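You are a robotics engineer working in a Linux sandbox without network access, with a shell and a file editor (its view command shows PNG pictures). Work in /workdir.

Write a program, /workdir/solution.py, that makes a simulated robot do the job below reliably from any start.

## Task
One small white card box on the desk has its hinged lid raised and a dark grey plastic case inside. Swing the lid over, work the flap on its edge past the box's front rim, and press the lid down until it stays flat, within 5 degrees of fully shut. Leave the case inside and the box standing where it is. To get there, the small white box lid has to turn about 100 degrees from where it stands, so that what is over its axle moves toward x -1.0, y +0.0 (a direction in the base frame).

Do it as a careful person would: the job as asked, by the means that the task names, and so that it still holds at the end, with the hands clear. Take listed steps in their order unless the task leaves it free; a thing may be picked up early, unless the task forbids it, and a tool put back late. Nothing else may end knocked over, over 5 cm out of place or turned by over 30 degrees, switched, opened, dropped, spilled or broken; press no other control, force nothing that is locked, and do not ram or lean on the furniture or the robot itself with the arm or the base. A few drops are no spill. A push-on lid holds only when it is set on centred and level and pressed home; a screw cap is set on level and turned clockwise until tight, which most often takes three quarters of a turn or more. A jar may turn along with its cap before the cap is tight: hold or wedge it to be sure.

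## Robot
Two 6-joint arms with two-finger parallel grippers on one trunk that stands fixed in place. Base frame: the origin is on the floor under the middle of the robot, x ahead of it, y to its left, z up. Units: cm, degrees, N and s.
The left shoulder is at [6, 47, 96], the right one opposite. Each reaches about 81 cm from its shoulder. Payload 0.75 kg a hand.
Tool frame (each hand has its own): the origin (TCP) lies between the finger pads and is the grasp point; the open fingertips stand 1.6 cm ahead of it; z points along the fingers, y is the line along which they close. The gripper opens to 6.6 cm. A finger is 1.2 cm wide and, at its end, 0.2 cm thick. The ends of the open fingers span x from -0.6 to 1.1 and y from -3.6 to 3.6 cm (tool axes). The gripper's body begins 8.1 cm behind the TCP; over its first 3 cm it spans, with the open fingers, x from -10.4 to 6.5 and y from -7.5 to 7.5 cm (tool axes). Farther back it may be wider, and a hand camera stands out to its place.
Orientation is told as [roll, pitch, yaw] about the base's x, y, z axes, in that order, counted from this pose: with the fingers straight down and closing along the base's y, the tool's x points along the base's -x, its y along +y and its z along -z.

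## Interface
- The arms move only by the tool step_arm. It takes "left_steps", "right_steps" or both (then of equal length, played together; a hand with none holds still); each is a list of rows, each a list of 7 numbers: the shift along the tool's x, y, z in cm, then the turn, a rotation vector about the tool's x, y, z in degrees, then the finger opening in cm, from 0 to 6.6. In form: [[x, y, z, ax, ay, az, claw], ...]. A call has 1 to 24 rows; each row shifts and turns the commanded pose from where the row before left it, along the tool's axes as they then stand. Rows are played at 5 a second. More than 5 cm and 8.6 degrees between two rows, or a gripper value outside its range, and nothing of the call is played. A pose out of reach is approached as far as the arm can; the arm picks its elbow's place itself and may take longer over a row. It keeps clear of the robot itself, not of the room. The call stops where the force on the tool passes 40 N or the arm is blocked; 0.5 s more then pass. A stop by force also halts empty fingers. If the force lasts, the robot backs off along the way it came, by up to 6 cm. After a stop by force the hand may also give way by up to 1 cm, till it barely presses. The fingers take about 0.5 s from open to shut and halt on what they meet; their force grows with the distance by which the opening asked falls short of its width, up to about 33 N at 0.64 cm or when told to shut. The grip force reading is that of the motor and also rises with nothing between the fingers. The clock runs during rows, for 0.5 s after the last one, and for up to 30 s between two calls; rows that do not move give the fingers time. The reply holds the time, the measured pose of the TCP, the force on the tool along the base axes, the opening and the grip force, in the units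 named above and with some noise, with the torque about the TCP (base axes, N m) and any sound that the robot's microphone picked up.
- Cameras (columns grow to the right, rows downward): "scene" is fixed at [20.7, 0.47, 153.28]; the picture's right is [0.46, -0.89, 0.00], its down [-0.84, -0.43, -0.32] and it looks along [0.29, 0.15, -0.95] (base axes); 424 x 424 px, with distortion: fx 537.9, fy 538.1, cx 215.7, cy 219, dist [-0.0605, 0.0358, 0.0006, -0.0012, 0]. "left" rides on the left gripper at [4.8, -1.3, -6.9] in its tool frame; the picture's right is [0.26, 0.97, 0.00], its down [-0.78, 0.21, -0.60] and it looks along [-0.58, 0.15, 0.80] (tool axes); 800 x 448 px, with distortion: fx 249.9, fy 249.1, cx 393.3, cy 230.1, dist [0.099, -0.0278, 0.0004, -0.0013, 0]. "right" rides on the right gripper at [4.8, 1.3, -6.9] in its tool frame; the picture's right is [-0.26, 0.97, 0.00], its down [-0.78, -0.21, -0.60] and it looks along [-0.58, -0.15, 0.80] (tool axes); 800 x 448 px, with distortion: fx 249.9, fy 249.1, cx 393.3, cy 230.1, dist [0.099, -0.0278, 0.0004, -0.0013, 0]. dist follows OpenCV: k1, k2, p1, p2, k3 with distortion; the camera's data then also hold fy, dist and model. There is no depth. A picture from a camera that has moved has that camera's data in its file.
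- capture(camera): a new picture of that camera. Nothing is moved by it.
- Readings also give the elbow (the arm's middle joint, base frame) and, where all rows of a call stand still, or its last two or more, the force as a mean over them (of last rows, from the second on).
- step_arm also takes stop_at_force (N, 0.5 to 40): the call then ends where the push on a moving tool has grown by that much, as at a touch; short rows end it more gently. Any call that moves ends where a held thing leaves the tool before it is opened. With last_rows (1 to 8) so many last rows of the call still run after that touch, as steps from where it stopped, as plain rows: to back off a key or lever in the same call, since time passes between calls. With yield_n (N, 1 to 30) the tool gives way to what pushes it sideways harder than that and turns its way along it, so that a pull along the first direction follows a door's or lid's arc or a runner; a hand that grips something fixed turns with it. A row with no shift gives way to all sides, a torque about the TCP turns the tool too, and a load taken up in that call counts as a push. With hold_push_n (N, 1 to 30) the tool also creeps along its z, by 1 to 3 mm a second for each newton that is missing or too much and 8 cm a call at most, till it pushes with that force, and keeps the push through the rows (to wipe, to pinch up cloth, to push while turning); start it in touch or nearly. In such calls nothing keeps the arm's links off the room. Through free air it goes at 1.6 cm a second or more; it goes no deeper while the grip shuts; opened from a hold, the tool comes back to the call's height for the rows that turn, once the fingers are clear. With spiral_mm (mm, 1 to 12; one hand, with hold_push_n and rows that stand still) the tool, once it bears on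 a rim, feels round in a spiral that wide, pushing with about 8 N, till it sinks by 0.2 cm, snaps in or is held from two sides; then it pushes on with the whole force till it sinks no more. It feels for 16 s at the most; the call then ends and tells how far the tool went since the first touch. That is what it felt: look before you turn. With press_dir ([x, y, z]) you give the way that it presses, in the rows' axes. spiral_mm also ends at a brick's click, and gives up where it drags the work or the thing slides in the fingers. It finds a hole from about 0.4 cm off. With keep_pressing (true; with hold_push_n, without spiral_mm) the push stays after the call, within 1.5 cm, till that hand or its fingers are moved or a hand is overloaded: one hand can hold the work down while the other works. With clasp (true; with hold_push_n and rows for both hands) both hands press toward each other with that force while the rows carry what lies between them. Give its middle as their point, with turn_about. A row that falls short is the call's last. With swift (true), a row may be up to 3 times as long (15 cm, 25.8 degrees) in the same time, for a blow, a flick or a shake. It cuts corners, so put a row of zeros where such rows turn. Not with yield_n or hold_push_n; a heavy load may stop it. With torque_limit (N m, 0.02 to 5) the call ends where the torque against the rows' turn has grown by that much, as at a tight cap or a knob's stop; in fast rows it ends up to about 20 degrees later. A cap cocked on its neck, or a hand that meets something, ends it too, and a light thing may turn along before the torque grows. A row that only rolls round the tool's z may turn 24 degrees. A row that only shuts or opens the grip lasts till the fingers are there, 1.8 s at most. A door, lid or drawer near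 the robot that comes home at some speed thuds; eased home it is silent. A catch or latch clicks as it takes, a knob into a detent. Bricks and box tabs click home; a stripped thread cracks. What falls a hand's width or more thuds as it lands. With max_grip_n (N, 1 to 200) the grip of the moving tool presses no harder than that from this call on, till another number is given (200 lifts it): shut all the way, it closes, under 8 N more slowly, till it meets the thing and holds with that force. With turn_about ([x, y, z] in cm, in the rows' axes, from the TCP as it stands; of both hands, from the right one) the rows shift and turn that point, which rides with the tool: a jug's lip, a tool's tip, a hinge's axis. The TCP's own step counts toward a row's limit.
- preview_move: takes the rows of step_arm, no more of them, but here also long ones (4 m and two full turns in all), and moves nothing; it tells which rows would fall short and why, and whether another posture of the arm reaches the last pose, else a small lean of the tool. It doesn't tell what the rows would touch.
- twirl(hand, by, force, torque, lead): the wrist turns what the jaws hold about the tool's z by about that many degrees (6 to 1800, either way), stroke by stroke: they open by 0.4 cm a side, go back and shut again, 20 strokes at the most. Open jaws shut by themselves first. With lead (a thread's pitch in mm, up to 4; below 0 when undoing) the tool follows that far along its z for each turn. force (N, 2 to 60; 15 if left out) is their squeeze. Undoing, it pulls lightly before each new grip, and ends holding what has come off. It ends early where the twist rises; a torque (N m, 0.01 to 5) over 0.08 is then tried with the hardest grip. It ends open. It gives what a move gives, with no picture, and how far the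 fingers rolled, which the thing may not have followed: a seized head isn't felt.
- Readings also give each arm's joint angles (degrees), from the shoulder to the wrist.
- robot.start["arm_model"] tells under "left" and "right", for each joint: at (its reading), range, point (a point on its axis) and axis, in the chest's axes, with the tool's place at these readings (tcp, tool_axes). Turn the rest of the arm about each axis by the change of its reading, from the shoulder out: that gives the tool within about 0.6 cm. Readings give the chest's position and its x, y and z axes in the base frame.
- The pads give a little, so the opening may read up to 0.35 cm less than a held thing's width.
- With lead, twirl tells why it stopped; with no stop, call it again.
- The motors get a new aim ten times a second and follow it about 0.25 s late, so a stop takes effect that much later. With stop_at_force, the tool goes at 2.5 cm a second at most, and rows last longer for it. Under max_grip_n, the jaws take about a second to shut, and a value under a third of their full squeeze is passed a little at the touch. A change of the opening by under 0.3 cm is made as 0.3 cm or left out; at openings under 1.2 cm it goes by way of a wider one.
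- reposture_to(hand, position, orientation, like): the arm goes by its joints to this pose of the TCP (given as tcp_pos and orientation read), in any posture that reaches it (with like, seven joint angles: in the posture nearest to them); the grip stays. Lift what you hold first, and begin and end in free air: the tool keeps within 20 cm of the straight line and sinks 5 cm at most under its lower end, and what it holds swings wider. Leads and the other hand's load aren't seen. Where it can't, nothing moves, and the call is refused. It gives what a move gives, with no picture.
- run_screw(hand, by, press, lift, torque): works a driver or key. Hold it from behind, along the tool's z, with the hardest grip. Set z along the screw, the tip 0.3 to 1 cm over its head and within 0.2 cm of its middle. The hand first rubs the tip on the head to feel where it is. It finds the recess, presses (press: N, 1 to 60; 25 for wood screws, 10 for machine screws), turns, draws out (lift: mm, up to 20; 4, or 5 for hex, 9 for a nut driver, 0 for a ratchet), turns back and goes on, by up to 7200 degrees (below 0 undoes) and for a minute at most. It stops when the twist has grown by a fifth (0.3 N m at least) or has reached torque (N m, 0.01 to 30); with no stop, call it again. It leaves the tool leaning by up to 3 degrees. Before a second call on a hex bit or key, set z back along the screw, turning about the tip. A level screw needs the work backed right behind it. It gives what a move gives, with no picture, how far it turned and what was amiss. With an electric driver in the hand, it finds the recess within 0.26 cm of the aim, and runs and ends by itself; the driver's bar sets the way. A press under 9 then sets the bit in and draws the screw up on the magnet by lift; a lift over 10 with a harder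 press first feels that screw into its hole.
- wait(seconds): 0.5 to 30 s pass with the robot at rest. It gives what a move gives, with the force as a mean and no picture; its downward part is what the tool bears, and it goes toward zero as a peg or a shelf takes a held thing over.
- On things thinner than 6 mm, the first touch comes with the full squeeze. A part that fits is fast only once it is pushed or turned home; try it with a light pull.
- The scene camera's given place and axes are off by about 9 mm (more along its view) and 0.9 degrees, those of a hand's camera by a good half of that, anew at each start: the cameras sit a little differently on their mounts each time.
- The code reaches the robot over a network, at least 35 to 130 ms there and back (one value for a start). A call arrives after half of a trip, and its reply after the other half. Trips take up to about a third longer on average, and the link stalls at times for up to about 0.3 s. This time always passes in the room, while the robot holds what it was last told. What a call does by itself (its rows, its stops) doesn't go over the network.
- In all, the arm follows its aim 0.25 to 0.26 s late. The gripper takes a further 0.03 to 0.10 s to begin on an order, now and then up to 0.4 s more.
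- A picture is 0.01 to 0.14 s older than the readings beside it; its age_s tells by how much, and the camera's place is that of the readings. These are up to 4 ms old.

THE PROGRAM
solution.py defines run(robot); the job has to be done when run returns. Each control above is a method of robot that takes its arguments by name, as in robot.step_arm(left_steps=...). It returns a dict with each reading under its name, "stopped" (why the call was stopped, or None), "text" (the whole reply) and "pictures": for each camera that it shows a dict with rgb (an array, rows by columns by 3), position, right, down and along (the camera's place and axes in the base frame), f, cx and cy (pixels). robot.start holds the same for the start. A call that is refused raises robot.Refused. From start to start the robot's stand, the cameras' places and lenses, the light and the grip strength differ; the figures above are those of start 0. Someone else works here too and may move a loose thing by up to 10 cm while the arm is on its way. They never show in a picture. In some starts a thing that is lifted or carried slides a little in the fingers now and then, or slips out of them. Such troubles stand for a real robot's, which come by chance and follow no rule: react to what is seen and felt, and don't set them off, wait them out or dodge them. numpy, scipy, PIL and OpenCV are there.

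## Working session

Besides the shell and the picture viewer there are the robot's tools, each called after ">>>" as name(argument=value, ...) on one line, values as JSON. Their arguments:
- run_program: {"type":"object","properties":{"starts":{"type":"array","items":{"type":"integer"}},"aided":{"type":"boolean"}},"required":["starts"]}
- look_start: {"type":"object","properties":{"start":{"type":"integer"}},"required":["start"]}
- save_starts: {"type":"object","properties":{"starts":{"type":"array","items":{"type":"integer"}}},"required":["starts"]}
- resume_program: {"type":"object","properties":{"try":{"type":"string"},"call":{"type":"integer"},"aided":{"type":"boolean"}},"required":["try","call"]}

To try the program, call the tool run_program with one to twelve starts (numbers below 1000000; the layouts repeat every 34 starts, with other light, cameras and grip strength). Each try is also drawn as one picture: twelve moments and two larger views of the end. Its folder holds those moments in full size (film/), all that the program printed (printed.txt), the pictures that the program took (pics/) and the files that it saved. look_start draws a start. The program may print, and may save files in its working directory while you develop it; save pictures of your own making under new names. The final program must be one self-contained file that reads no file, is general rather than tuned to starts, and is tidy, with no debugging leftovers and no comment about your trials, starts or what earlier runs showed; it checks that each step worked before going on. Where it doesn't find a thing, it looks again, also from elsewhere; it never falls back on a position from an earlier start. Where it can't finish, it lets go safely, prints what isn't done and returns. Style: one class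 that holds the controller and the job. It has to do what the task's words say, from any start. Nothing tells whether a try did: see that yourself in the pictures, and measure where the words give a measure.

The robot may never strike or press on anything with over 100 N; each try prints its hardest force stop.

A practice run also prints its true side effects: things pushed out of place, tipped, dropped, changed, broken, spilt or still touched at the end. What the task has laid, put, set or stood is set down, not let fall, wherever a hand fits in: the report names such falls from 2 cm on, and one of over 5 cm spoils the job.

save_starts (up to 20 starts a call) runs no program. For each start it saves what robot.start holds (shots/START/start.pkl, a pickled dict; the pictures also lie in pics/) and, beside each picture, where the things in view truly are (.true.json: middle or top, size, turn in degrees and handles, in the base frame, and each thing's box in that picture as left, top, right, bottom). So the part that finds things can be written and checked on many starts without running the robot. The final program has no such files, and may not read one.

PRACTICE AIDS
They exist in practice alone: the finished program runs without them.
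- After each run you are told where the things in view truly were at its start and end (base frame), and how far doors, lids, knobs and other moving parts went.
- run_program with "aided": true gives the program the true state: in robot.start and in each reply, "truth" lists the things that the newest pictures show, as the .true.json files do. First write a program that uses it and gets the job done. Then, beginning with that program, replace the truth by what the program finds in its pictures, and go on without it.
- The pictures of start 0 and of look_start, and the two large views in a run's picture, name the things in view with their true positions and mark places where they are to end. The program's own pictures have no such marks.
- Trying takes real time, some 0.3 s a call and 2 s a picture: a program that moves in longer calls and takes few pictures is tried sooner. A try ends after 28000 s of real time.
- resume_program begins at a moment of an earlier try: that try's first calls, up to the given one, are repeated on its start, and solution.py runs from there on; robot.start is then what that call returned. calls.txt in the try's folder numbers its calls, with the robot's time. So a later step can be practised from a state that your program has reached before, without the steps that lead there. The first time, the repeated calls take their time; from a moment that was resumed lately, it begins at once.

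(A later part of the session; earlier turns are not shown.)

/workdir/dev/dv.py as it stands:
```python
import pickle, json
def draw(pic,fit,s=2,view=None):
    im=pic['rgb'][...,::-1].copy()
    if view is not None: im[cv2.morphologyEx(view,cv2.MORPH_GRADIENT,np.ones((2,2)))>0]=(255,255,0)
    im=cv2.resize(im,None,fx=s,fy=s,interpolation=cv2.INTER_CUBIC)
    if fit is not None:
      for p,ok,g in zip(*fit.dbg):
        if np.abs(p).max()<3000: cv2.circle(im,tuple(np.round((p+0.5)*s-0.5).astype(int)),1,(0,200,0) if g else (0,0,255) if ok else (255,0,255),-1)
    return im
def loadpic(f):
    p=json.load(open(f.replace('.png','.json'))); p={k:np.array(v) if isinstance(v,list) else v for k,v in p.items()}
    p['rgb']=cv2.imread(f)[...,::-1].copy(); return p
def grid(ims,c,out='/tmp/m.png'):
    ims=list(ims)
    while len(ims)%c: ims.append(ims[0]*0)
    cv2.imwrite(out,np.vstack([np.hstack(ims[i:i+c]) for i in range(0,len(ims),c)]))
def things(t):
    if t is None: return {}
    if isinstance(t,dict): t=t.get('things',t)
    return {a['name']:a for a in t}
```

>>> run_program(starts=[1000,1001,1002,1003,1004,1005,1006,1007,1008,1009,1010,1011])

```text
start 1000: the program ran to its end; ended at 110 s after 80 calls; force stops 0; side effects: none; picture: runs/032_start1000/film.png
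truly, at the start (base frame, cm): small white box lid middle [49.0, 1.1, 76.4], turned to 99.6 degrees (shut 0.0, open 150.0); small white box tuck flap middle [49.1, 1.1, 79.5], turned to -36.6 degrees (shut -40.0, open 20.0); brown camera box middle [50.5, 0.1, 73.0], turned -91.0 degrees; board case middle [45.5, 1.0, 72.0], turned -90.0 degrees; small white box middle [45.4, 1.0, 71.9], turned -90.0 degrees; brown camera box lid middle [52.0, 0.1, 73.0], turned to -0.0 degrees (shut 0.0, open 150.0); headphones middle [64.6, -8.9, 74.4], turned -90.0 degrees; right ear cup middle [61.7, -1.9, 75.6], turned to 0.0 degrees (shut 0.0, open 25.0); left ear cup middle [67.5, -1.9, 75.6], turned to -0.0 degrees (shut 0.0, open -25.0); headphone pouch middle [69.5, -4.2, 71.2], turned -90.0 degrees; right speaker grille middle [76.1, 23.3, 84.9], turned -91.0 degrees; desk crank middle [35.7, 4.6, 60.2], turned to -0.0 degrees (shut 0.0, open 14400.0); computer mouse middle [40.8, 30.5, 59.0], turned -77.0 degrees
truly, at the end (base frame, cm): small white box lid middle [45.9, 0.8, 73.3], turned to -0.0 degrees (shut 0.0, open 150.0); small white box middle [45.9, 0.8, 71.9], turned -84.0 degrees; brown camera box middle [50.7, 0.1, 73.0], turned -85.0 degrees; computer mouse middle [40.8, 30.5, 59.0], turned -77.0 degrees; brown camera box lid middle [52.2, 0.2, 73.0], turned to -0.0 degrees (shut 0.0, open 150.0); headphones middle [64.6, -8.9, 74.4], turned -90.0 degrees; right speaker grille middle [76.1, 23.3, 84.9], turned -91.0 degrees; mouse mat middle [43.9, 30.4, 56.9], turned -90.0 degrees; right ear cup middle [61.7, -1.9, 75.6], turned to 0.0 degrees (shut 0.0, open 25.0)
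truly, parts that move: small white box lid turns from 0 (shut) to 150 (open) degrees: 99.6 at the start, -0 to 99.6 on the way, -0 at the end; small white box tuck flap turns from -40 (shut) to 20 (open) degrees: -36.6 at the start, -36.9 to 20 on the way, -0.2 at the end; brown camera box lid turns from 0 (shut) to 150 (open) degrees: -0 at the start, -0 to -0 on the way, -0 at the end; right ear cup turns from 0 (shut) to 25 (open) degrees: 0 at the start, 0 to 0 on the way, 0 at the end; left ear cup turns from 0 (shut) to -25 (open) degrees: -0 at the start, -0 to -0 on the way, -0 at the end; desk crank turns from 0 (shut) to 14400 (open) degrees: -0 at the start, -0 to -0 on the way, -0 at the end; right key slides from 0 (shut) to 4 (open) mm: -0 at the start, -0 to -0 on the way, -0 at the end; down key slides from 0 (shut) to 4 (open) mm: -0 at the start, -0 to -0 on the way, -0 at the end
The box is shut: its flap is inside and its lid 0.1 degrees from flat.

start 1001: the program ran to its end; ended at 107 s after 76 calls; force stops 0; side effects: none; picture: runs/032_start1001/film.png
truly, at the start (base frame, cm): small white box lid middle [49.0, -3.9, 76.4], turned to 99.6 degrees (shut 0.0, open 150.0); small white box tuck flap middle [49.1, -3.9, 79.5], turned to -36.6 degrees (shut -40.0, open 20.0); brown camera box middle [50.5, -4.9, 73.0], turned -91.0 degrees; board case middle [45.5, -4.0, 72.0], turned -90.0 degrees; small white box middle [45.4, -4.0, 71.9], turned -90.0 degrees; brown camera box lid middle [52.0, -4.9, 73.0], turned to -0.0 degrees (shut 0.0, open 150.0); right ear cup middle [61.7, -6.9, 75.6], turned to 0.0 degrees (shut 0.0, open 25.0); headphones middle [64.6, -13.9, 74.4], turned -90.0 degrees; left ear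 cup middle [67.5, -6.9, 75.6], turned to -0.0 degrees (shut 0.0, open -25.0); headphone pouch middle [69.5, -9.2, 71.2], turned -90.0 degrees; desk crank middle [35.7, -0.4, 60.2], turned to -0.0 degrees (shut 0.0, open 14400.0)
truly, at the end (base frame, cm): small white box lid middle [45.9, -4.2, 73.3], turned to -0.0 degrees (shut 0.0, open 150.0); brown camera box middle [50.7, -4.9, 73.0], turned -86.0 degrees; small white box middle [45.9, -4.2, 71.9], turned -83.0 degrees; wooden writing slope middle [50.7, 52.4, 74.1], turned -89.0 degrees; brown camera box lid middle [52.2, -4.8, 73.0], turned to -0.0 degrees (shut 0.0, open 150.0); headphones middle [64.6, -13.9, 74.4], turned -90.0 degrees; right ear cup middle [61.7, -6.9, 75.6], turned to 0.0 degrees (shut 0.0, open 25.0); computer mouse middle [40.8, 25.5, 59.0], turned -77.0 degrees; right key middle [34.6, 37.0, 59.3], slid to -0.0 (shut 0.0, open 0.4); down key middle [34.6, 38.9, 59.3], slid to -0.0 (shut 0.0, open 0.4); left key middle [34.6, 40.8, 59.3], slid to -0.0 (shut 0.0, open 0.4); right speaker grille middle [76.1, 18.3, 84.9], turned -91.0 degrees; right ctrl key middle [34.6, 43.4, 59.3], slid to -0.0 (shut 0.0, open 0.4); mouse mat middle [43.9, 25.4, 56.9], turned -90.0 degrees; menu key middle [34.7, 45.8, 59.3], slid to -0.0 (shut 0.0, open 0.4)
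truly, parts that move: small white box lid turns from 0 (shut) to 150 (open) degrees: 99.6 at the start, -0 to 99.6 on the way, -0 at the end; small white box tuck flap turns from -40 (shut) to 20 (open) degrees: -36.6 at the start, -36.9 to 20 on the way, -0.2 at the end; brown camera box lid turns from 0 (shut) to 150 (open) degrees: -0 at the start, -0 to -0 on the way, -0 at the end; right ear cup turns from 0 (shut) to 25 (open) degrees: 0 at the start, 0 to 0 on the way, 0 at the end; left ear cup turns from 0 (shut) to -25 (open) degrees: -0 at the start, -0 to -0 on the way, -0 at the end; desk crank turns from 0 (shut) to 14400 (open) degrees: -0 at the start, -0 to -0 on the way, -0 at the end; right key slides from 0 (shut) to 4 (open) mm: -0 at the start, -0 to -0 on the way, -0 at the end; down key slides from 0 (shut) to 4 (open) mm: -0 at the start, -0 to -0 on the way, -0 at the end
The box is shut: its flap is inside and its lid 0.4 degrees from flat.

start 1002: the program ran to its end; ended at 105 s after 78 calls; force stops 0; side effects: none; picture: runs/032_start1002/film.png
truly, at the start (base frame, cm): small white box lid middle [49.0, 1.1, 76.4], turned to 99.6 degrees (shut 0.0, open 150.0); small white box tuck flap middle [49.1, 1.1, 79.5], turned to -36.6 degrees (shut -40.0, open 20.0); board case middle [45.5, 1.0, 72.0], turned -90.0 degrees; brown camera box middle [50.5, 0.1, 73.0], turned -91.0 degrees; small white box middle [45.4, 1.0, 71.9], turned -90.0 degrees; brown camera box lid middle [52.0, 0.1, 73.0], turned to -0.0 degrees (shut 0.0, open 150.0); right ear cup middle [61.7, -1.9, 75.6], turned to 0.0 degrees (shut 0.0, open 25.0); headphones middle [64.6, -8.9, 74.4], turned -90.0 degrees; left ear cup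 middle [67.5, -1.9, 75.6], turned to -0.0 degrees (shut 0.0, open -25.0); headphone pouch middle [69.5, -4.2, 71.2], turned -90.0 degrees; desk crank middle [35.7, 4.6, 60.2], turned to -0.0 degrees (shut 0.0, open 14400.0); right speaker grille middle [76.1, 23.3, 84.9], turned -91.0 degrees
truly, at the end (base frame, cm): small white box lid middle [45.6, 1.0, 73.3], turned to -0.0 degrees (shut 0.0, open 150.0); small white box middle [45.6, 1.0, 71.9], turned -86.0 degrees; brown camera box middle [50.5, 0.1, 73.0], turned -91.0 degrees; brown camera box lid middle [52.0, 0.1, 73.0], turned to -0.0 degrees (shut 0.0, open 150.0); computer mouse middle [40.8, 30.5, 59.0], turned -77.0 degrees; wooden writing slope middle [50.7, 57.4, 74.1], turned -89.0 degrees; headphones middle [64.6, -8.9, 74.4], turned -90.0 degrees; right speaker grille middle [76.1, 23.3, 84.9], turned -91.0 degrees; mouse mat middle [43.9, 30.4, 56.9], turned -90.0 degrees; right ear cup middle [61.7, -1.9, 75.6], turned to 0.0 degrees (shut 0.0, open 25.0)
truly, parts that move: small white box lid turns from 0 (shut) to 150 (open) degrees: 99.6 at the start, -0 to 99.6 on the way, -0 at the end; small white box tuck flap turns from -40 (shut) to 20 (open) degrees: -36.6 at the start, -36.9 to 20 on the way, -0.2 at the end; brown camera box lid turns from 0 (shut) to 150 (open) degrees: -0 at the start, -0 to -0 on the way, -0 at the end; right ear cup turns from 0 (shut) to 25 (open) degrees: 0 at the start, 0 to 0 on the way, 0 at the end; left ear cup turns from 0 (shut) to -25 (open) degrees: -0 at the start, -0 to -0 on the way, -0 at the end; desk crank turns from 0 (shut) to 14400 (open) degrees: -0 at the start, -0 to -0 on the way, -0 at the end; right key slides from 0 (shut)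 to 4 (open) mm: -0 at the start, -0 to -0 on the way, -0 at the end; down key slides from 0 (shut) to 4 (open) mm: -0 at the start, -0 to -0 on the way, -0 at the end
The box is shut: its flap is inside and its lid 0.2 degrees from flat.

start 1003: the program ran to its end; ended at 116 s after 78 calls; force stops 0; side effects: none; picture: runs/032_start1003/film.png
truly, at the start (base frame, cm): small white box lid middle [49.0, -3.9, 76.4], turned to 99.6 degrees (shut 0.0, open 150.0); small white box tuck flap middle [49.1, -3.9, 79.5], turned to -36.6 degrees (shut -40.0, open 20.0); board case middle [45.5, -4.0, 72.0], turned -90.0 degrees; small white box middle [45.4, -4.0, 71.9], turned -90.0 degrees; brown camera box middle [50.5, -4.9, 73.0], turned -91.0 degrees; brown camera box lid middle [52.0, -4.9, 73.0], turned to -0.0 degrees (shut 0.0, open 150.0); right ear cup middle [61.7, -6.9, 75.6], turned to 0.0 degrees (shut 0.0, open 25.0); headphones middle [64.6, -13.9, 74.4], turned -90.0 degrees; computer mouse middle [40.8, 25.5, 59.0], turned -77.0 degrees; left ear cup middle [67.5, -6.9, 75.6], turned to -0.0 degrees (shut 0.0, open -25.0); desk crank middle [35.7, -0.4, 60.2], turned to -0.0 degrees (shut 0.0, open 14400.0); mouse mat middle [43.9, 25.4, 56.9], turned -90.0 degrees; right speaker grille middle [76.1, 18.3, 84.9], turned -91.0 degrees; right key middle [34.6, 37.0, 59.3], slid to -0.0 (shut 0.0, open 0.4); headphone pouch middle [69.5, -9.2, 71.2], turned -90.0 degrees; down key middle [34.6, 38.9, 59.3], slid to -0.0 (shut 0.0, open 0.4)
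truly, at the end (base frame, cm): small white box lid middle [45.4, -3.7, 73.3], turned to -0.0 degrees (shut 0.0, open 150.0); brown camera box middle [50.5, -4.9, 73.0], turned -91.0 degrees; small white box middle [45.4, -3.7, 71.9], turned -89.0 degrees; brown camera box lid middle [52.0, -4.9, 73.0], turned to -0.0 degrees (shut 0.0, open 150.0); wooden writing slope middle [50.7, 52.4, 74.1], turned -89.0 degrees; headphones middle [64.6, -13.9, 74.4], turned -90.0 degrees; right ear cup middle [61.7, -6.9, 75.6], turned to 0.0 degrees (shut 0.0, open 25.0); right key middle [34.6, 37.0, 59.3], slid to -0.0 (shut 0.0, open 0.4); computer mouse middle [40.8, 25.5, 59.0], turned -77.0 degrees; right speaker grille middle [76.1, 18.3, 84.9], turned -91.0 degrees; mouse mat middle [43.9, 25.4, 56.9], turned -90.0 degrees; left ear cup middle [67.5, -6.9, 75.6], turned to -0.0 degrees (shut 0.0, open -25.0)
truly, parts that move: small white box lid turns from 0 (shut) to 150 (open) degrees: 99.6 at the start, -0 to 99.6 on the way, -0 at the end; small white box tuck flap turns from -40 (shut) to 20 (open) degrees: -36.6 at the start, -36.9 to 17.1 on the way, -0.2 at the end; brown camera box lid turns from 0 (shut) to 150 (open) degrees: -0 at the start, -0 to -0 on the way, -0 at the end; right ear cup turns from 0 (shut) to 25 (open) degrees: 0 at the start, 0 to 0 on the way, 0 at the end; left ear cup turns from 0 (shut) to -25 (open) degrees: -0 at the start, -0 to -0 on the way, -0 at the end; desk crank turns from 0 (shut) to 14400 (open) degrees: -0 at the start, -0 to -0 on the way, -0 at the end; right key slides from 0 (shut) to 4 (open) mm: -0 at the start, -0 to -0 on the way, -0 at the end; down key slides from 0 (shut) to 4 (open) mm: -0 at the start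, -0 to -0 on the way, -0 at the end
The box is shut: its flap is inside and its lid 0.1 degrees from flat.

start 1004: the program ran to its end; ended at 110 s after 78 calls; force stops 0; side effects: none; picture: runs/032_start1004/film.png
truly, at the start (base frame, cm): small white box lid middle [49.0, 1.1, 76.4], turned to 99.6 degrees (shut 0.0, open 150.0); small white box tuck flap middle [49.1, 1.1, 79.5], turned to -36.6 degrees (shut -40.0, open 20.0); board case middle [45.5, 1.0, 72.0], turned -90.0 degrees; brown camera box middle [50.5, 0.1, 73.0], turned -91.0 degrees; small white box middle [45.4, 1.0, 71.9], turned -90.0 degrees; brown camera box lid middle [52.0, 0.1, 73.0], turned to -0.0 degrees (shut 0.0, open 150.0); right ear cup middle [61.7, -1.9, 75.6], turned to 0.0 degrees (shut 0.0, open 25.0); headphones middle [64.6, -8.9, 74.4], turned -90.0 degrees; left ear cup middle [67.5, -1.9, 75.6], turned to -0.0 degrees (shut 0.0, open -25.0); desk crank middle [35.7, 4.6, 60.2], turned to -0.0 degrees (shut 0.0, open 14400.0); right speaker grille middle [76.1, 23.3, 84.9], turned -91.0 degrees; computer mouse middle [40.8, 30.5, 59.0], turned -77.0 degrees; headphone pouch middle [69.5, -4.2, 71.2], turned -90.0 degrees; mouse mat middle [43.9, 30.4, 56.9], turned -90.0 degrees
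truly, at the end (base frame, cm): small white box lid middle [45.3, 1.3, 73.3], turned to -0.0 degrees (shut 0.0, open 150.0); small white box middle [45.3, 1.3, 71.9], turned -92.0 degrees; brown camera box middle [50.5, 0.1, 73.0], turned -91.0 degrees; brown camera box lid middle [52.0, 0.1, 73.0], turned to -0.0 degrees (shut 0.0, open 150.0); computer mouse middle [40.8, 30.5, 59.0], turned -77.0 degrees; wooden writing slope middle [50.7, 57.4, 74.1], turned -89.0 degrees; headphones middle [64.6, -8.9, 74.4], turned -90.0 degrees; right speaker grille middle [76.1, 23.3, 84.9], turned -91.0 degrees; right key middle [34.6, 42.0, 59.3], slid to -0.0 (shut 0.0, open 0.4); right ear cup middle [61.7, -1.9, 75.6], turned to 0.0 degrees (shut 0.0, open 25.0); mouse mat middle [43.9, 30.4, 56.9], turned -90.0 degrees
truly, parts that move: small white box lid turns from 0 (shut) to 150 (open) degrees: 99.6 at the start, -0 to 99.6 on the way, -0 at the end; small white box tuck flap turns from -40 (shut) to 20 (open) degrees: -36.6 at the start, -36.9 to 20 on the way, -0.2 at the end; brown camera box lid turns from 0 (shut) to 150 (open) degrees: -0 at the start, -0 to -0 on the way, -0 at the end; right ear cup turns from 0 (shut) to 25 (open) degrees: 0 at the start, 0 to 0 on the way, 0 at the end; left ear cup turns from 0 (shut) to -25 (open) degrees: -0 at the start, -0 to -0 on the way, -0 at the end; desk crank turns from 0 (shut) to 14400 (open) degrees: -0 at the start, -0 to -0 on the way, -0 at the end; right key slides from 0 (shut) to 4 (open) mm: -0 at the start, -0 to -0 on the way, -0 at the end; down key slides from 0 (shut) to 4 (open) mm: -0 at the start, -0 to -0 on the way, -0 at the end
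The box is shut: its flap is inside and its lid 0.0 degrees from flat.

start 1005: the program ran to its end; ended at 126 s after 90 calls; force stops 0; side effects: none; picture: runs/032_start1005/film.png
truly, at the start (base frame, cm): small white box lid middle [49.0, -3.9, 76.4], turned to 99.6 degrees (shut 0.0, open 150.0); small white box tuck flap middle [49.1, -3.9, 79.5], turned to -36.6 degrees (shut -40.0, open 20.0); board case middle [45.5, -4.0, 72.0], turned -90.0 degrees; small white box middle [45.4, -4.0, 71.9], turned -90.0 degrees; brown camera box middle [50.5, -4.9, 73.0], turned -91.0 degrees; brown camera box lid middle [52.0, -4.9, 73.0], turned to -0.0 degrees (shut 0.0, open 150.0); right ear cup middle [61.7, -6.9, 75.6], turned to 0.0 degrees (shut 0.0, open 25.0); headphones middle [64.6, -13.9, 74.4], turned -90.0 degrees; desk crank middle [35.7, -0.4, 60.2], turned to -0.0 degrees (shut 0.0, open 14400.0); left ear cup middle [67.5, -6.9, 75.6], turned to -0.0 degrees (shut 0.0, open -25.0); right speaker grille middle [76.1, 18.3, 84.9], turned -91.0 degrees; computer mouse middle [40.8, 25.5, 59.0], turned -77.0 degrees; headphone pouch middle [69.5, -9.2, 71.2], turned -90.0 degrees; mouse mat middle [43.9, 25.4, 56.9], turned -90.0 degrees; right key middle [34.6, 37.0, 59.3], slid to -0.0 (shut 0.0, open 0.4)
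truly, at the end (base frame, cm): small white box lid middle [45.4, -3.8, 73.3], turned to -0.0 degrees (shut 0.0, open 150.0); brown camera box middle [50.5, -4.9, 73.0], turned -91.0 degrees; small white box middle [45.4, -3.8, 71.9], turned -91.0 degrees; brown camera box lid middle [52.0, -4.9, 73.0], turned to -0.0 degrees (shut 0.0, open 150.0); wooden writing slope middle [50.7, 52.4, 74.1], turned -89.0 degrees; headphones middle [64.6, -13.9, 74.4], turned -90.0 degrees; right ear cup middle [61.7, -6.9, 75.6], turned to 0.0 degrees (shut 0.0, open 25.0); right key middle [34.6, 37.0, 59.3], slid to -0.0 (shut 0.0, open 0.4); computer mouse middle [40.8, 25.5, 59.0], turned -77.0 degrees; down key middle [34.6, 38.9, 59.3], slid to -0.0 (shut 0.0, open 0.4); left key middle [34.6, 40.8, 59.3], slid to -0.0 (shut 0.0, open 0.4); right ctrl key middle [34.6, 43.4, 59.3], slid to -0.0 (shut 0.0, open 0.4); right speaker grille middle [76.1, 18.3, 84.9], turned -91.0 degrees; mouse mat middle [43.9, 25.4, 56.9], turned -90.0 degrees; menu key middle [34.7, 45.8, 59.3], slid to -0.0 (shut 0.0, open 0.4); left ear cup middle [67.5, -6.9, 75.6], turned to -0.0 degrees (shut 0.0, open -25.0)
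truly, parts that move: small white box lid turns from 0 (shut) to 150 (open) degrees: 99.6 at the start, -0 to 99.6 on the way, -0 at the end; small white box tuck flap turns from -40 (shut) to 20 (open) degrees: -36.6 at the start, -36.9 to 20 on the way, -0.2 at the end; brown camera box lid turns from 0 (shut) to 150 (open) degrees: -0 at the start, -0 to -0 on the way, -0 at the end; right ear cup turns from 0 (shut) to 25 (open) degrees: 0 at the start, 0 to 0 on the way, 0 at the end; desk crank turns from 0 (shut) to 14400 (open) degrees: -0 at the start, -0 to -0 on the way, -0 at the end; left ear cup turns from 0 (shut) to -25 (open) degrees: -0 at the start, -0 to -0 on the way, -0 at the end; right key slides from 0 (shut) to 4 (open) mm: -0 at the start, -0 to -0 on the way, -0 at the end; down key slides from 0 (shut) to 4 (open) mm: -0 at the start, -0 to -0 on the way, -0 at the end
The box is shut: its flap is inside and its lid 0.6 degrees from flat.

start 1006: the program ran to its end; ended at 107 s after 74 calls; force stops 0; side effects: none; picture: runs/032_start1006/film.png
truly, at the start (base frame, cm): small white box lid middle [49.0, 1.1, 76.4], turned to 99.6 degrees (shut 0.0, open 150.0); small white box tuck flap middle [49.1, 1.1, 79.5], turned to -36.6 degrees (shut -40.0, open 20.0); board case middle [45.5, 1.0, 72.0], turned -90.0 degrees; brown camera box middle [50.5, 0.1, 73.0], turned -91.0 degrees; small white box middle [45.4, 1.0, 71.9], turned -90.0 degrees; brown camera box lid middle [52.0, 0.1, 73.0], turned to -0.0 degrees (shut 0.0, open 150.0); right ear cup middle [61.7, -1.9, 75.6], turned to 0.0 degrees (shut 0.0, open 25.0); right speaker grille middle [76.1, 23.3, 84.9], turned -91.0 degrees; headphones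 middle [64.6, -8.9, 74.4], turned -90.0 degrees; computer mouse middle [40.8, 30.5, 59.0], turned -77.0 degrees; left ear cup middle [67.5, -1.9, 75.6], turned to -0.0 degrees (shut 0.0, open -25.0); mouse mat middle [43.9, 30.4, 56.9], turned -90.0 degrees; black remote's channel down button middle [78.6, 35.5, 79.5], slid to -0.0 (shut 0.0, open 0.1); wooden writing slope middle [50.7, 57.4, 74.1], turned -89.0 degrees; headphone pouch middle [69.5, -4.2, 71.2], turned -90.0 degrees; desk crank middle [35.7, 4.6, 60.2], turned to -0.0 degrees (shut 0.0, open 14400.0)
truly, at the end (base frame, cm): small white box lid middle [45.7, 0.9, 73.3], turned to -0.0 degrees (shut 0.0, open 150.0); small white box middle [45.7, 0.9, 71.9], turned -85.0 degrees; brown camera box middle [50.6, 0.1, 73.0], turned -89.0 degrees; computer mouse middle [40.8, 30.5, 59.0], turned -77.0 degrees; brown camera box lid middle [52.1, 0.2, 73.0], turned to -0.0 degrees (shut 0.0, open 150.0); wooden writing slope middle [50.7, 57.4, 74.1], turned -89.0 degrees; headphones middle [64.6, -8.9, 74.4], turned -90.0 degrees; right speaker grille middle [76.1, 23.3, 84.9], turned -91.0 degrees; right key middle [34.6, 42.0, 59.3], slid to -0.0 (shut 0.0, open 0.4); down key middle [34.6, 43.9, 59.3], slid to -0.0 (shut 0.0, open 0.4); mouse mat middle [43.9, 30.4, 56.9], turned -90.0 degrees; right ear cup middle [61.7, -1.9, 75.6], turned to 0.0 degrees (shut 0.0, open 25.0); left key middle [34.6, 45.8, 59.3], slid to -0.0 (shut 0.0, open 0.4)
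truly, parts that move: small white box lid turns from 0 (shut) to 150 (open) degrees: 99.6 at the start, -0 to 99.6 on the way, -0 at the end; small white box tuck flap turns from -40 (shut) to 20 (open) degrees: -36.6 at the start, -36.9 to 20 on the way, -0.2 at the end; brown camera box lid turns from 0 (shut) to 150 (open) degrees: -0 at the start, -0 to -0 on the way, -0 at the end; right ear cup turns from 0 (shut) to 25 (open) degrees: 0 at the start, 0 to 0 on the way, 0 at the end; left ear cup turns from 0 (shut) to -25 (open) degrees: -0 at the start, -0 to -0 on the way, -0 at the end; black remote's channel down button slides from 0 (shut) to 1 (open) mm: -0 at the start, -0 to -0 on the way, -0 at the end; desk crank turns from 0 (shut) to 14400 (open) degrees: -0 at the start, -0 to -0 on the way, -0 at the end; right key slides from 0 (shut) to 4 (open) mm: -0 at the start, -0 to -0 on the way, -0 at the end
The box is shut: its flap is inside and its lid 0.0 degrees from flat.

start 1007: the program ran to its end; ended at 109 s after 82 calls; force stops 0; side effects: none; picture: runs/032_start1007/film.png
truly, at the start (base frame, cm): small white box lid middle [49.0, -3.9, 76.4], turned to 99.6 degrees (shut 0.0, open 150.0); small white box tuck flap middle [49.1, -3.9, 79.5], turned to -36.6 degrees (shut -40.0, open 20.0); brown camera box middle [50.5, -4.9, 73.0], turned -91.0 degrees; board case middle [45.5, -4.0, 72.0], turned -90.0 degrees; brown camera box lid middle [52.0, -4.9, 73.0], turned to -0.0 degrees (shut 0.0, open 150.0); small white box middle [45.4, -4.0, 71.9], turned -90.0 degrees; headphones middle [64.6, -13.9, 74.4], turned -90.0 degrees; right ear cup middle [61.7, -6.9, 75.6], turned to 0.0 degrees (shut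 0.0, open 25.0); left ear cup middle [67.5, -6.9, 75.6], turned to -0.0 degrees (shut 0.0, open -25.0); headphone pouch middle [69.5, -9.2, 71.2], turned -90.0 degrees; desk crank middle [35.7, -0.4, 60.2], turned to -0.0 degrees (shut 0.0, open 14400.0)
truly, at the end (base frame, cm): small white box lid middle [45.6, -3.9, 73.3], turned to -0.0 degrees (shut 0.0, open 150.0); brown camera box middle [50.5, -4.9, 73.0], turned -91.0 degrees; small white box middle [45.6, -3.9, 71.9], turned -88.0 degrees; wooden writing slope middle [50.7, 52.4, 74.1], turned -89.0 degrees; brown camera box lid middle [52.0, -4.9, 73.0], turned to -0.0 degrees (shut 0.0, open 150.0); headphones middle [64.6, -13.9, 74.4], turned -90.0 degrees; right ear cup middle [61.7, -6.9, 75.6], turned to 0.0 degrees (shut 0.0, open 25.0); computer mouse middle [40.8, 25.5, 59.0], turned -77.0 degrees; right speaker grille middle [76.1, 18.3, 84.9], turned -91.0 degrees; mouse mat middle [43.9, 25.4, 56.9], turned -90.0 degrees; left ear cup middle [67.5, -6.9, 75.6], turned to -0.0 degrees (shut 0.0, open -25.0)
truly, parts that move: small white box lid turns from 0 (shut) to 150 (open) degrees: 99.6 at the start, -0 to 99.6 on the way, -0 at the end; small white box tuck flap turns from -40 (shut) to 20 (open) degrees: -36.6 at the start, -36.9 to 20 on the way, -0.2 at the end; brown camera box lid turns from 0 (shut) to 150 (open) degrees: -0 at the start, -0 to -0 on the way, -0 at the end; right ear cup turns from 0 (shut) to 25 (open) degrees: 0 at the start, 0 to 0 on the way, 0 at the end; left ear cup turns from 0 (shut) to -25 (open) degrees: -0 at the start, -0 to -0 on the way, -0 at the end; desk crank turns from 0 (shut) to 14400 (open) degrees: -0 at the start, -0 to -0 on the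 way, -0 at the end; right key slides from 0 (shut) to 4 (open) mm: -0 at the start, -0 to -0 on the way, -0 at the end; down key slides from 0 (shut) to 4 (open) mm: -0 at the start, -0 to -0 on the way, -0 at the end
The box is shut: its flap is inside and its lid 0.1 degrees from flat.

start 1008: the program ran to its end; ended at 118 s after 84 calls; force stops 0; side effects: none; picture: runs/032_start1008/film.png
truly, at the start (base frame, cm): small white box lid middle [49.0, 1.1, 76.4], turned to 99.6 degrees (shut 0.0, open 150.0); small white box tuck flap middle [49.1, 1.1, 79.5], turned to -36.6 degrees (shut -40.0, open 20.0); board case middle [45.5, 1.0, 72.0], turned -90.0 degrees; small white box middle [45.4, 1.0, 71.9], turned -90.0 degrees; brown camera box middle [50.5, 0.1, 73.0], turned -91.0 degrees; right ear cup middle [61.7, -1.9, 75.6], turned to 0.0 degrees (shut 0.0, open 25.0); desk crank middle [35.7, 4.6, 60.2], turned to -0.0 degrees (shut 0.0, open 14400.0); headphones middle [64.6, -8.9, 74.4], turned -90.0 degrees; right speaker grille middle [76.1, 23.3, 84.9], turned -91.0 degrees; left ear cup middle [67.5, -1.9, 75.6], turned to -0.0 degrees (shut 0.0, open -25.0); computer mouse middle [40.8, 30.5, 59.0], turned -77.0 degrees; mouse mat middle [43.9, 30.4, 56.9], turned -90.0 degrees
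truly, at the end (base frame, cm): small white box lid middle [45.5, 1.1, 73.3], turned to -0.0 degrees (shut 0.0, open 150.0); small white box middle [45.5, 1.1, 71.9], turned -87.0 degrees; brown camera box middle [50.5, 0.1, 73.0], turned -91.0 degrees; brown camera box lid middle [52.0, 0.1, 73.0], turned to -0.0 degrees (shut 0.0, open 150.0); computer mouse middle [40.8, 30.5, 59.0], turned -77.0 degrees; wooden writing slope middle [50.6, 57.4, 74.1], turned -89.0 degrees; right speaker grille middle [76.1, 23.3, 84.9], turned -91.0 degrees; headphones middle [64.6, -8.9, 74.4], turned -90.0 degrees; right key middle [34.6, 42.0, 59.3], slid to -0.0 (shut 0.0, open 0.4); Up key middle [36.5, 43.9, 59.4], slid to -0.0 (shut 0.0, open 0.4); mouse mat middle [43.9, 30.4, 56.9], turned -90.0 degrees; down key middle [34.6, 43.9, 59.3], slid to -0.0 (shut 0.0, open 0.4); right ear cup middle [61.7, -1.9, 75.6], turned to 0.0 degrees (shut 0.0, open 25.0); left key middle [34.6, 45.8, 59.3], slid to -0.0 (shut 0.0, open 0.4)
truly, parts that move: small white box lid turns from 0 (shut) to 150 (open) degrees: 99.6 at the start, -0 to 99.6 on the way, -0 at the end; small white box tuck flap turns from -40 (shut) to 20 (open) degrees: -36.6 at the start, -36.9 to 20 on the way, -0.2 at the end; right ear cup turns from 0 (shut) to 25 (open) degrees: 0 at the start, 0 to 0 on the way, 0 at the end; desk crank turns from 0 (shut) to 14400 (open) degrees: -0 at the start, -0 to -0 on the way, -0 at the end; left ear cup turns from 0 (shut) to -25 (open) degrees: -0 at the start, -0 to -0 on the way, -0 at the end; right key slides from 0 (shut) to 4 (open) mm: -0 at the start, -0 to -0 on the way, -0 at the end; Up key slides from 0 (shut) to 4 (open) mm: -0 at the start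, -0 to -0 on the way, -0 at the end; down key slides from 0 (shut) to 4 (open) mm: -0 at the start, -0 to -0 on the way, -0 at the end
The box is shut: its flap is inside and its lid 0.2 degrees from flat.

start 1009: the program ran to its end; ended at 105 s after 76 calls; force stops 0; side effects: none; picture: runs/032_start1009/film.png
truly, at the start (base frame, cm): small white box lid middle [49.0, -3.9, 76.4], turned to 99.6 degrees (shut 0.0, open 150.0); small white box tuck flap middle [49.1, -3.9, 79.5], turned to -36.6 degrees (shut -40.0, open 20.0); board case middle [45.5, -4.0, 72.0], turned -90.0 degrees; brown camera box middle [50.5, -4.9, 73.0], turned -91.0 degrees; small white box middle [45.4, -4.0, 71.9], turned -90.0 degrees; brown camera box lid middle [52.0, -4.9, 73.0], turned to -0.0 degrees (shut 0.0, open 150.0); right ear cup middle [61.7, -6.9, 75.6], turned to 0.0 degrees (shut 0.0, open 25.0); headphones middle [64.6, -13.9, 74.4], turned -90.0 degrees; left ear cup middle [67.5, -6.9, 75.6], turned to -0.0 degrees (shut 0.0, open -25.0); headphone pouch middle [69.5, -9.2, 71.2], turned -90.0 degrees; desk crank middle [35.7, -0.4, 60.2], turned to -0.0 degrees (shut 0.0, open 14400.0)
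truly, at the end (base frame, cm): small white box lid middle [45.3, -3.8, 73.3], turned to -0.0 degrees (shut 0.0, open 150.0); brown camera box middle [50.5, -4.9, 73.0], turned -91.0 degrees; small white box middle [45.3, -3.8, 71.9], turned -91.0 degrees; brown camera box lid middle [52.0, -4.9, 73.0], turned to -0.0 degrees (shut 0.0, open 150.0); wooden writing slope middle [50.7, 52.4, 74.1], turned -89.0 degrees; headphones middle [64.6, -13.9, 74.4], turned -90.0 degrees; right ear cup middle [61.7, -6.9, 75.6], turned to 0.0 degrees (shut 0.0, open 25.0); right speaker grille middle [76.1, 18.3, 84.9], turned -91.0 degrees; mouse mat middle [43.9, 25.4, 56.9], turned -90.0 degrees; left ear cup middle [67.5, -6.9, 75.6], turned to -0.0 degrees (shut 0.0, open -25.0)
truly, parts that move: small white box lid turns from 0 (shut) to 150 (open) degrees: 99.6 at the start, -0 to 99.6 on the way, -0 at the end; small white box tuck flap turns from -40 (shut) to 20 (open) degrees: -36.6 at the start, -36.9 to 20 on the way, -0.2 at the end; brown camera box lid turns from 0 (shut) to 150 (open) degrees: -0 at the start, -0 to -0 on the way, -0 at the end; right ear cup turns from 0 (shut) to 25 (open) degrees: 0 at the start, 0 to 0 on the way, 0 at the end; left ear cup turns from 0 (shut) to -25 (open) degrees: -0 at the start, -0 to -0 on the way, -0 at the end; desk crank turns from 0 (shut) to 14400 (open) degrees: -0 at the start, -0 to -0 on the way, -0 at the end; right key slides from 0 (shut) to 4 (open) mm: -0 at the start, -0 to -0 on the way, -0 at the end; down key slides from 0 (shut) to 4 (open) mm: -0 at the start, -0 to -0 on the way, -0 at the end
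The box is shut: its flap is inside and its lid 0.1 degrees from flat.

start 1010: the program ran to its end; ended at 110 s after 78 calls; force stops 0; side effects: none; picture: runs/032_start1010/film.png
truly, at the start (base frame, cm): small white box lid middle [49.0, 1.1, 76.4], turned to 99.6 degrees (shut 0.0, open 150.0); small white box tuck flap middle [49.1, 1.1, 79.5], turned to -36.6 degrees (shut -40.0, open 20.0); board case middle [45.5, 1.0, 72.0], turned -90.0 degrees; small white box middle [45.4, 1.0, 71.9], turned -90.0 degrees; brown camera box middle [50.5, 0.1, 73.0], turned -91.0 degrees; brown camera box lid middle [52.0, 0.1, 73.0], turned to -0.0 degrees (shut 0.0, open 150.0); right ear cup middle [61.7, -1.9, 75.6], turned to 0.0 degrees (shut 0.0, open 25.0); headphones middle [64.6, -8.9, 74.4], turned -90.0 degrees; desk crank middle [35.7, 4.6, 60.2], turned to -0.0 degrees (shut 0.0, open 14400.0); left ear cup middle [67.5, -1.9, 75.6], turned to -0.0 degrees (shut 0.0, open -25.0)
truly, at the end (base frame, cm): small white box lid middle [45.5, 1.3, 73.3], turned to -0.0 degrees (shut 0.0, open 150.0); small white box middle [45.5, 1.3, 71.9], turned -89.0 degrees; brown camera box middle [50.5, 0.1, 73.0], turned -91.0 degrees; computer mouse middle [40.8, 30.5, 59.0], turned -77.0 degrees; brown camera box lid middle [52.0, 0.1, 73.0], turned to -0.0 degrees (shut 0.0, open 150.0); wooden writing slope middle [50.7, 57.4, 74.1], turned -89.0 degrees; headphones middle [64.6, -8.9, 74.4], turned -90.0 degrees; right speaker grille middle [76.1, 23.3, 84.9], turned -91.0 degrees; right key middle [34.6, 42.0, 59.3], slid to -0.0 (shut 0.0, open 0.4); Up key middle [36.5, 43.9, 59.4], slid to -0.0 (shut 0.0, open 0.4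); mouse mat middle [43.9, 30.4, 56.9], turned -90.0 degrees; down key middle [34.6, 43.9, 59.3], slid to -0.0 (shut 0.0, open 0.4); right ear cup middle [61.7, -1.9, 75.6], turned to 0.0 degrees (shut 0.0, open 25.0); left key middle [34.6, 45.8, 59.3], slid to -0.0 (shut 0.0, open 0.4)
truly, parts that move: small white box lid turns from 0 (shut) to 150 (open) degrees: 99.6 at the start, -0 to 99.6 on the way, -0 at the end; small white box tuck flap turns from -40 (shut) to 20 (open) degrees: -36.6 at the start, -36.9 to 20 on the way, -0.2 at the end; brown camera box lid turns from 0 (shut) to 150 (open) degrees: -0 at the start, -0 to -0 on the way, -0 at the end; right ear cup turns from 0 (shut) to 25 (open) degrees: 0 at the start, 0 to 0 on the way, 0 at the end; desk crank turns from 0 (shut) to 14400 (open) degrees: -0 at the start, -0 to -0 on the way, -0 at the end; left ear cup turns from 0 (shut) to -25 (open) degrees: -0 at the start, -0 to -0 on the way, -0 at the end; right key slides from 0 (shut) to 4 (open) mm: -0 at the start, -0 to -0 on the way, -0 at the end; Up key slides from 0 (shut) to 4 (open) mm: -0 at the start, -0 to -0 on the way, -0 at the end
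The box is shut: its flap is inside and its lid 0.0 degrees from flat.

start 1011: the program ran to its end; ended at 108 s after 78 calls; force stops 0; side effects: none; picture: runs/032_start1011/film.png
truly, at the start (base frame, cm): small white box lid middle [49.0, -3.9, 76.4], turned to 99.6 degrees (shut 0.0, open 150.0); small white box tuck flap middle [49.1, -3.9, 79.5], turned to -36.6 degrees (shut -40.0, open 20.0); board case middle [45.5, -4.0, 72.0], turned -90.0 degrees; small white box middle [45.4, -4.0, 71.9], turned -90.0 degrees; brown camera box middle [50.5, -4.9, 73.0], turned -91.0 degrees; brown camera box lid middle [52.0, -4.9, 73.0], turned to -0.0 degrees (shut 0.0, open 150.0); desk crank middle [35.7, -0.4, 60.2], turned to -0.0 degrees (shut 0.0, open 14400.0); right ear cup middle [61.7, -6.9, 75.6], turned to 0.0 degrees (shut 0.0, open 25.0); headphones middle [64.6, -13.9, 74.4], turned -90.0 degrees; computer mouse middle [40.8, 25.5, 59.0], turned -77.0 degrees
truly, at the end (base frame, cm): small white box lid middle [45.4, -3.7, 73.3], turned to -0.0 degrees (shut 0.0, open 150.0); brown camera box middle [50.5, -4.9, 73.0], turned -91.0 degrees; small white box middle [45.4, -3.7, 71.9], turned -89.0 degrees; brown camera box lid middle [52.0, -4.9, 73.0], turned to -0.0 degrees (shut 0.0, open 150.0); wooden writing slope middle [50.7, 52.4, 74.1], turned -89.0 degrees; headphones middle [64.6, -13.9, 74.4], turned -90.0 degrees; right ear cup middle [61.7, -6.9, 75.6], turned to 0.0 degrees (shut 0.0, open 25.0); right speaker grille middle [76.1, 18.3, 84.9], turned -91.0 degrees; mouse mat middle [43.9, 25.4, 56.9], turned -90.0 degrees; left ear cup middle [67.5, -6.9, 75.6], turned to -0.0 degrees (shut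 0.0, open -25.0)
truly, parts that move: small white box lid turns from 0 (shut) to 150 (open) degrees: 99.6 at the start, -0 to 99.6 on the way, -0 at the end; small white box tuck flap turns from -40 (shut) to 20 (open) degrees: -36.6 at the start, -36.9 to 20 on the way, -0.2 at the end; brown camera box lid turns from 0 (shut) to 150 (open) degrees: -0 at the start, -0 to -0 on the way, -0 at the end; desk crank turns from 0 (shut) to 14400 (open) degrees: -0 at the start, -0 to -0 on the way, -0 at the end; right ear cup turns from 0 (shut) to 25 (open) degrees: 0 at the start, 0 to 0 on the way, 0 at the end; right key slides from 0 (shut) to 4 (open) mm: -0 at the start, -0 to -0 on the way, -0 at the end; down key slides from 0 (shut) to 4 (open) mm: -0 at the start, -0 to -0 on the way, -0 at the end; left key slides from 0 (shut) to 4 (open) mm: -0 at the start, -0 to -0 on the way, -0 at the end
The box is shut: its flap is inside and its lid 0.1 degrees from flat.
```

View /workdir/runs/032_start1001/film.png

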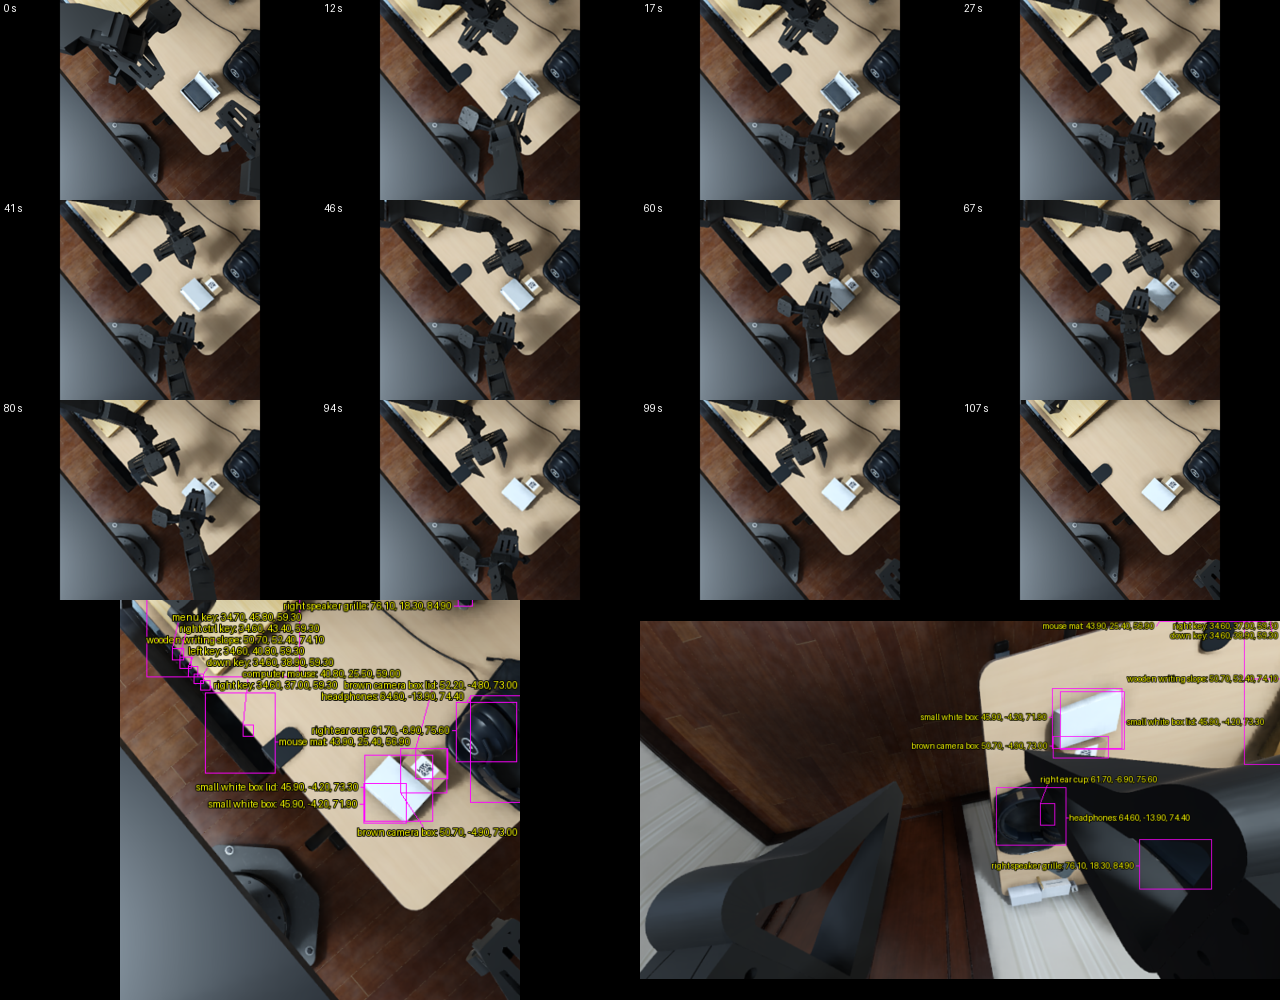

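```bash
cd /workdir; python3 - <<'E'
import json
exec(open('dev/dv.py').read().split('def things')[1].join(['def things','']))
far=[]
for n in range(68):
    T=things(json.load(open(f'shots/{n}/pics/000_scene.true.json')))
    if T['small white box']['centre'][0]>48: far.append(n)
print(far); res={n%34 for n in far}
print([n for n in range(2000,2200) if n%34 in res][:14])
E
```

```text
[0, 3, 6, 9, 12, 34, 37, 40, 43, 46]
[2006, 2009, 2012, 2015, 2018, 2040, 2043, 2046, 2049, 2052, 2074, 2077, 2080, 2083]
```

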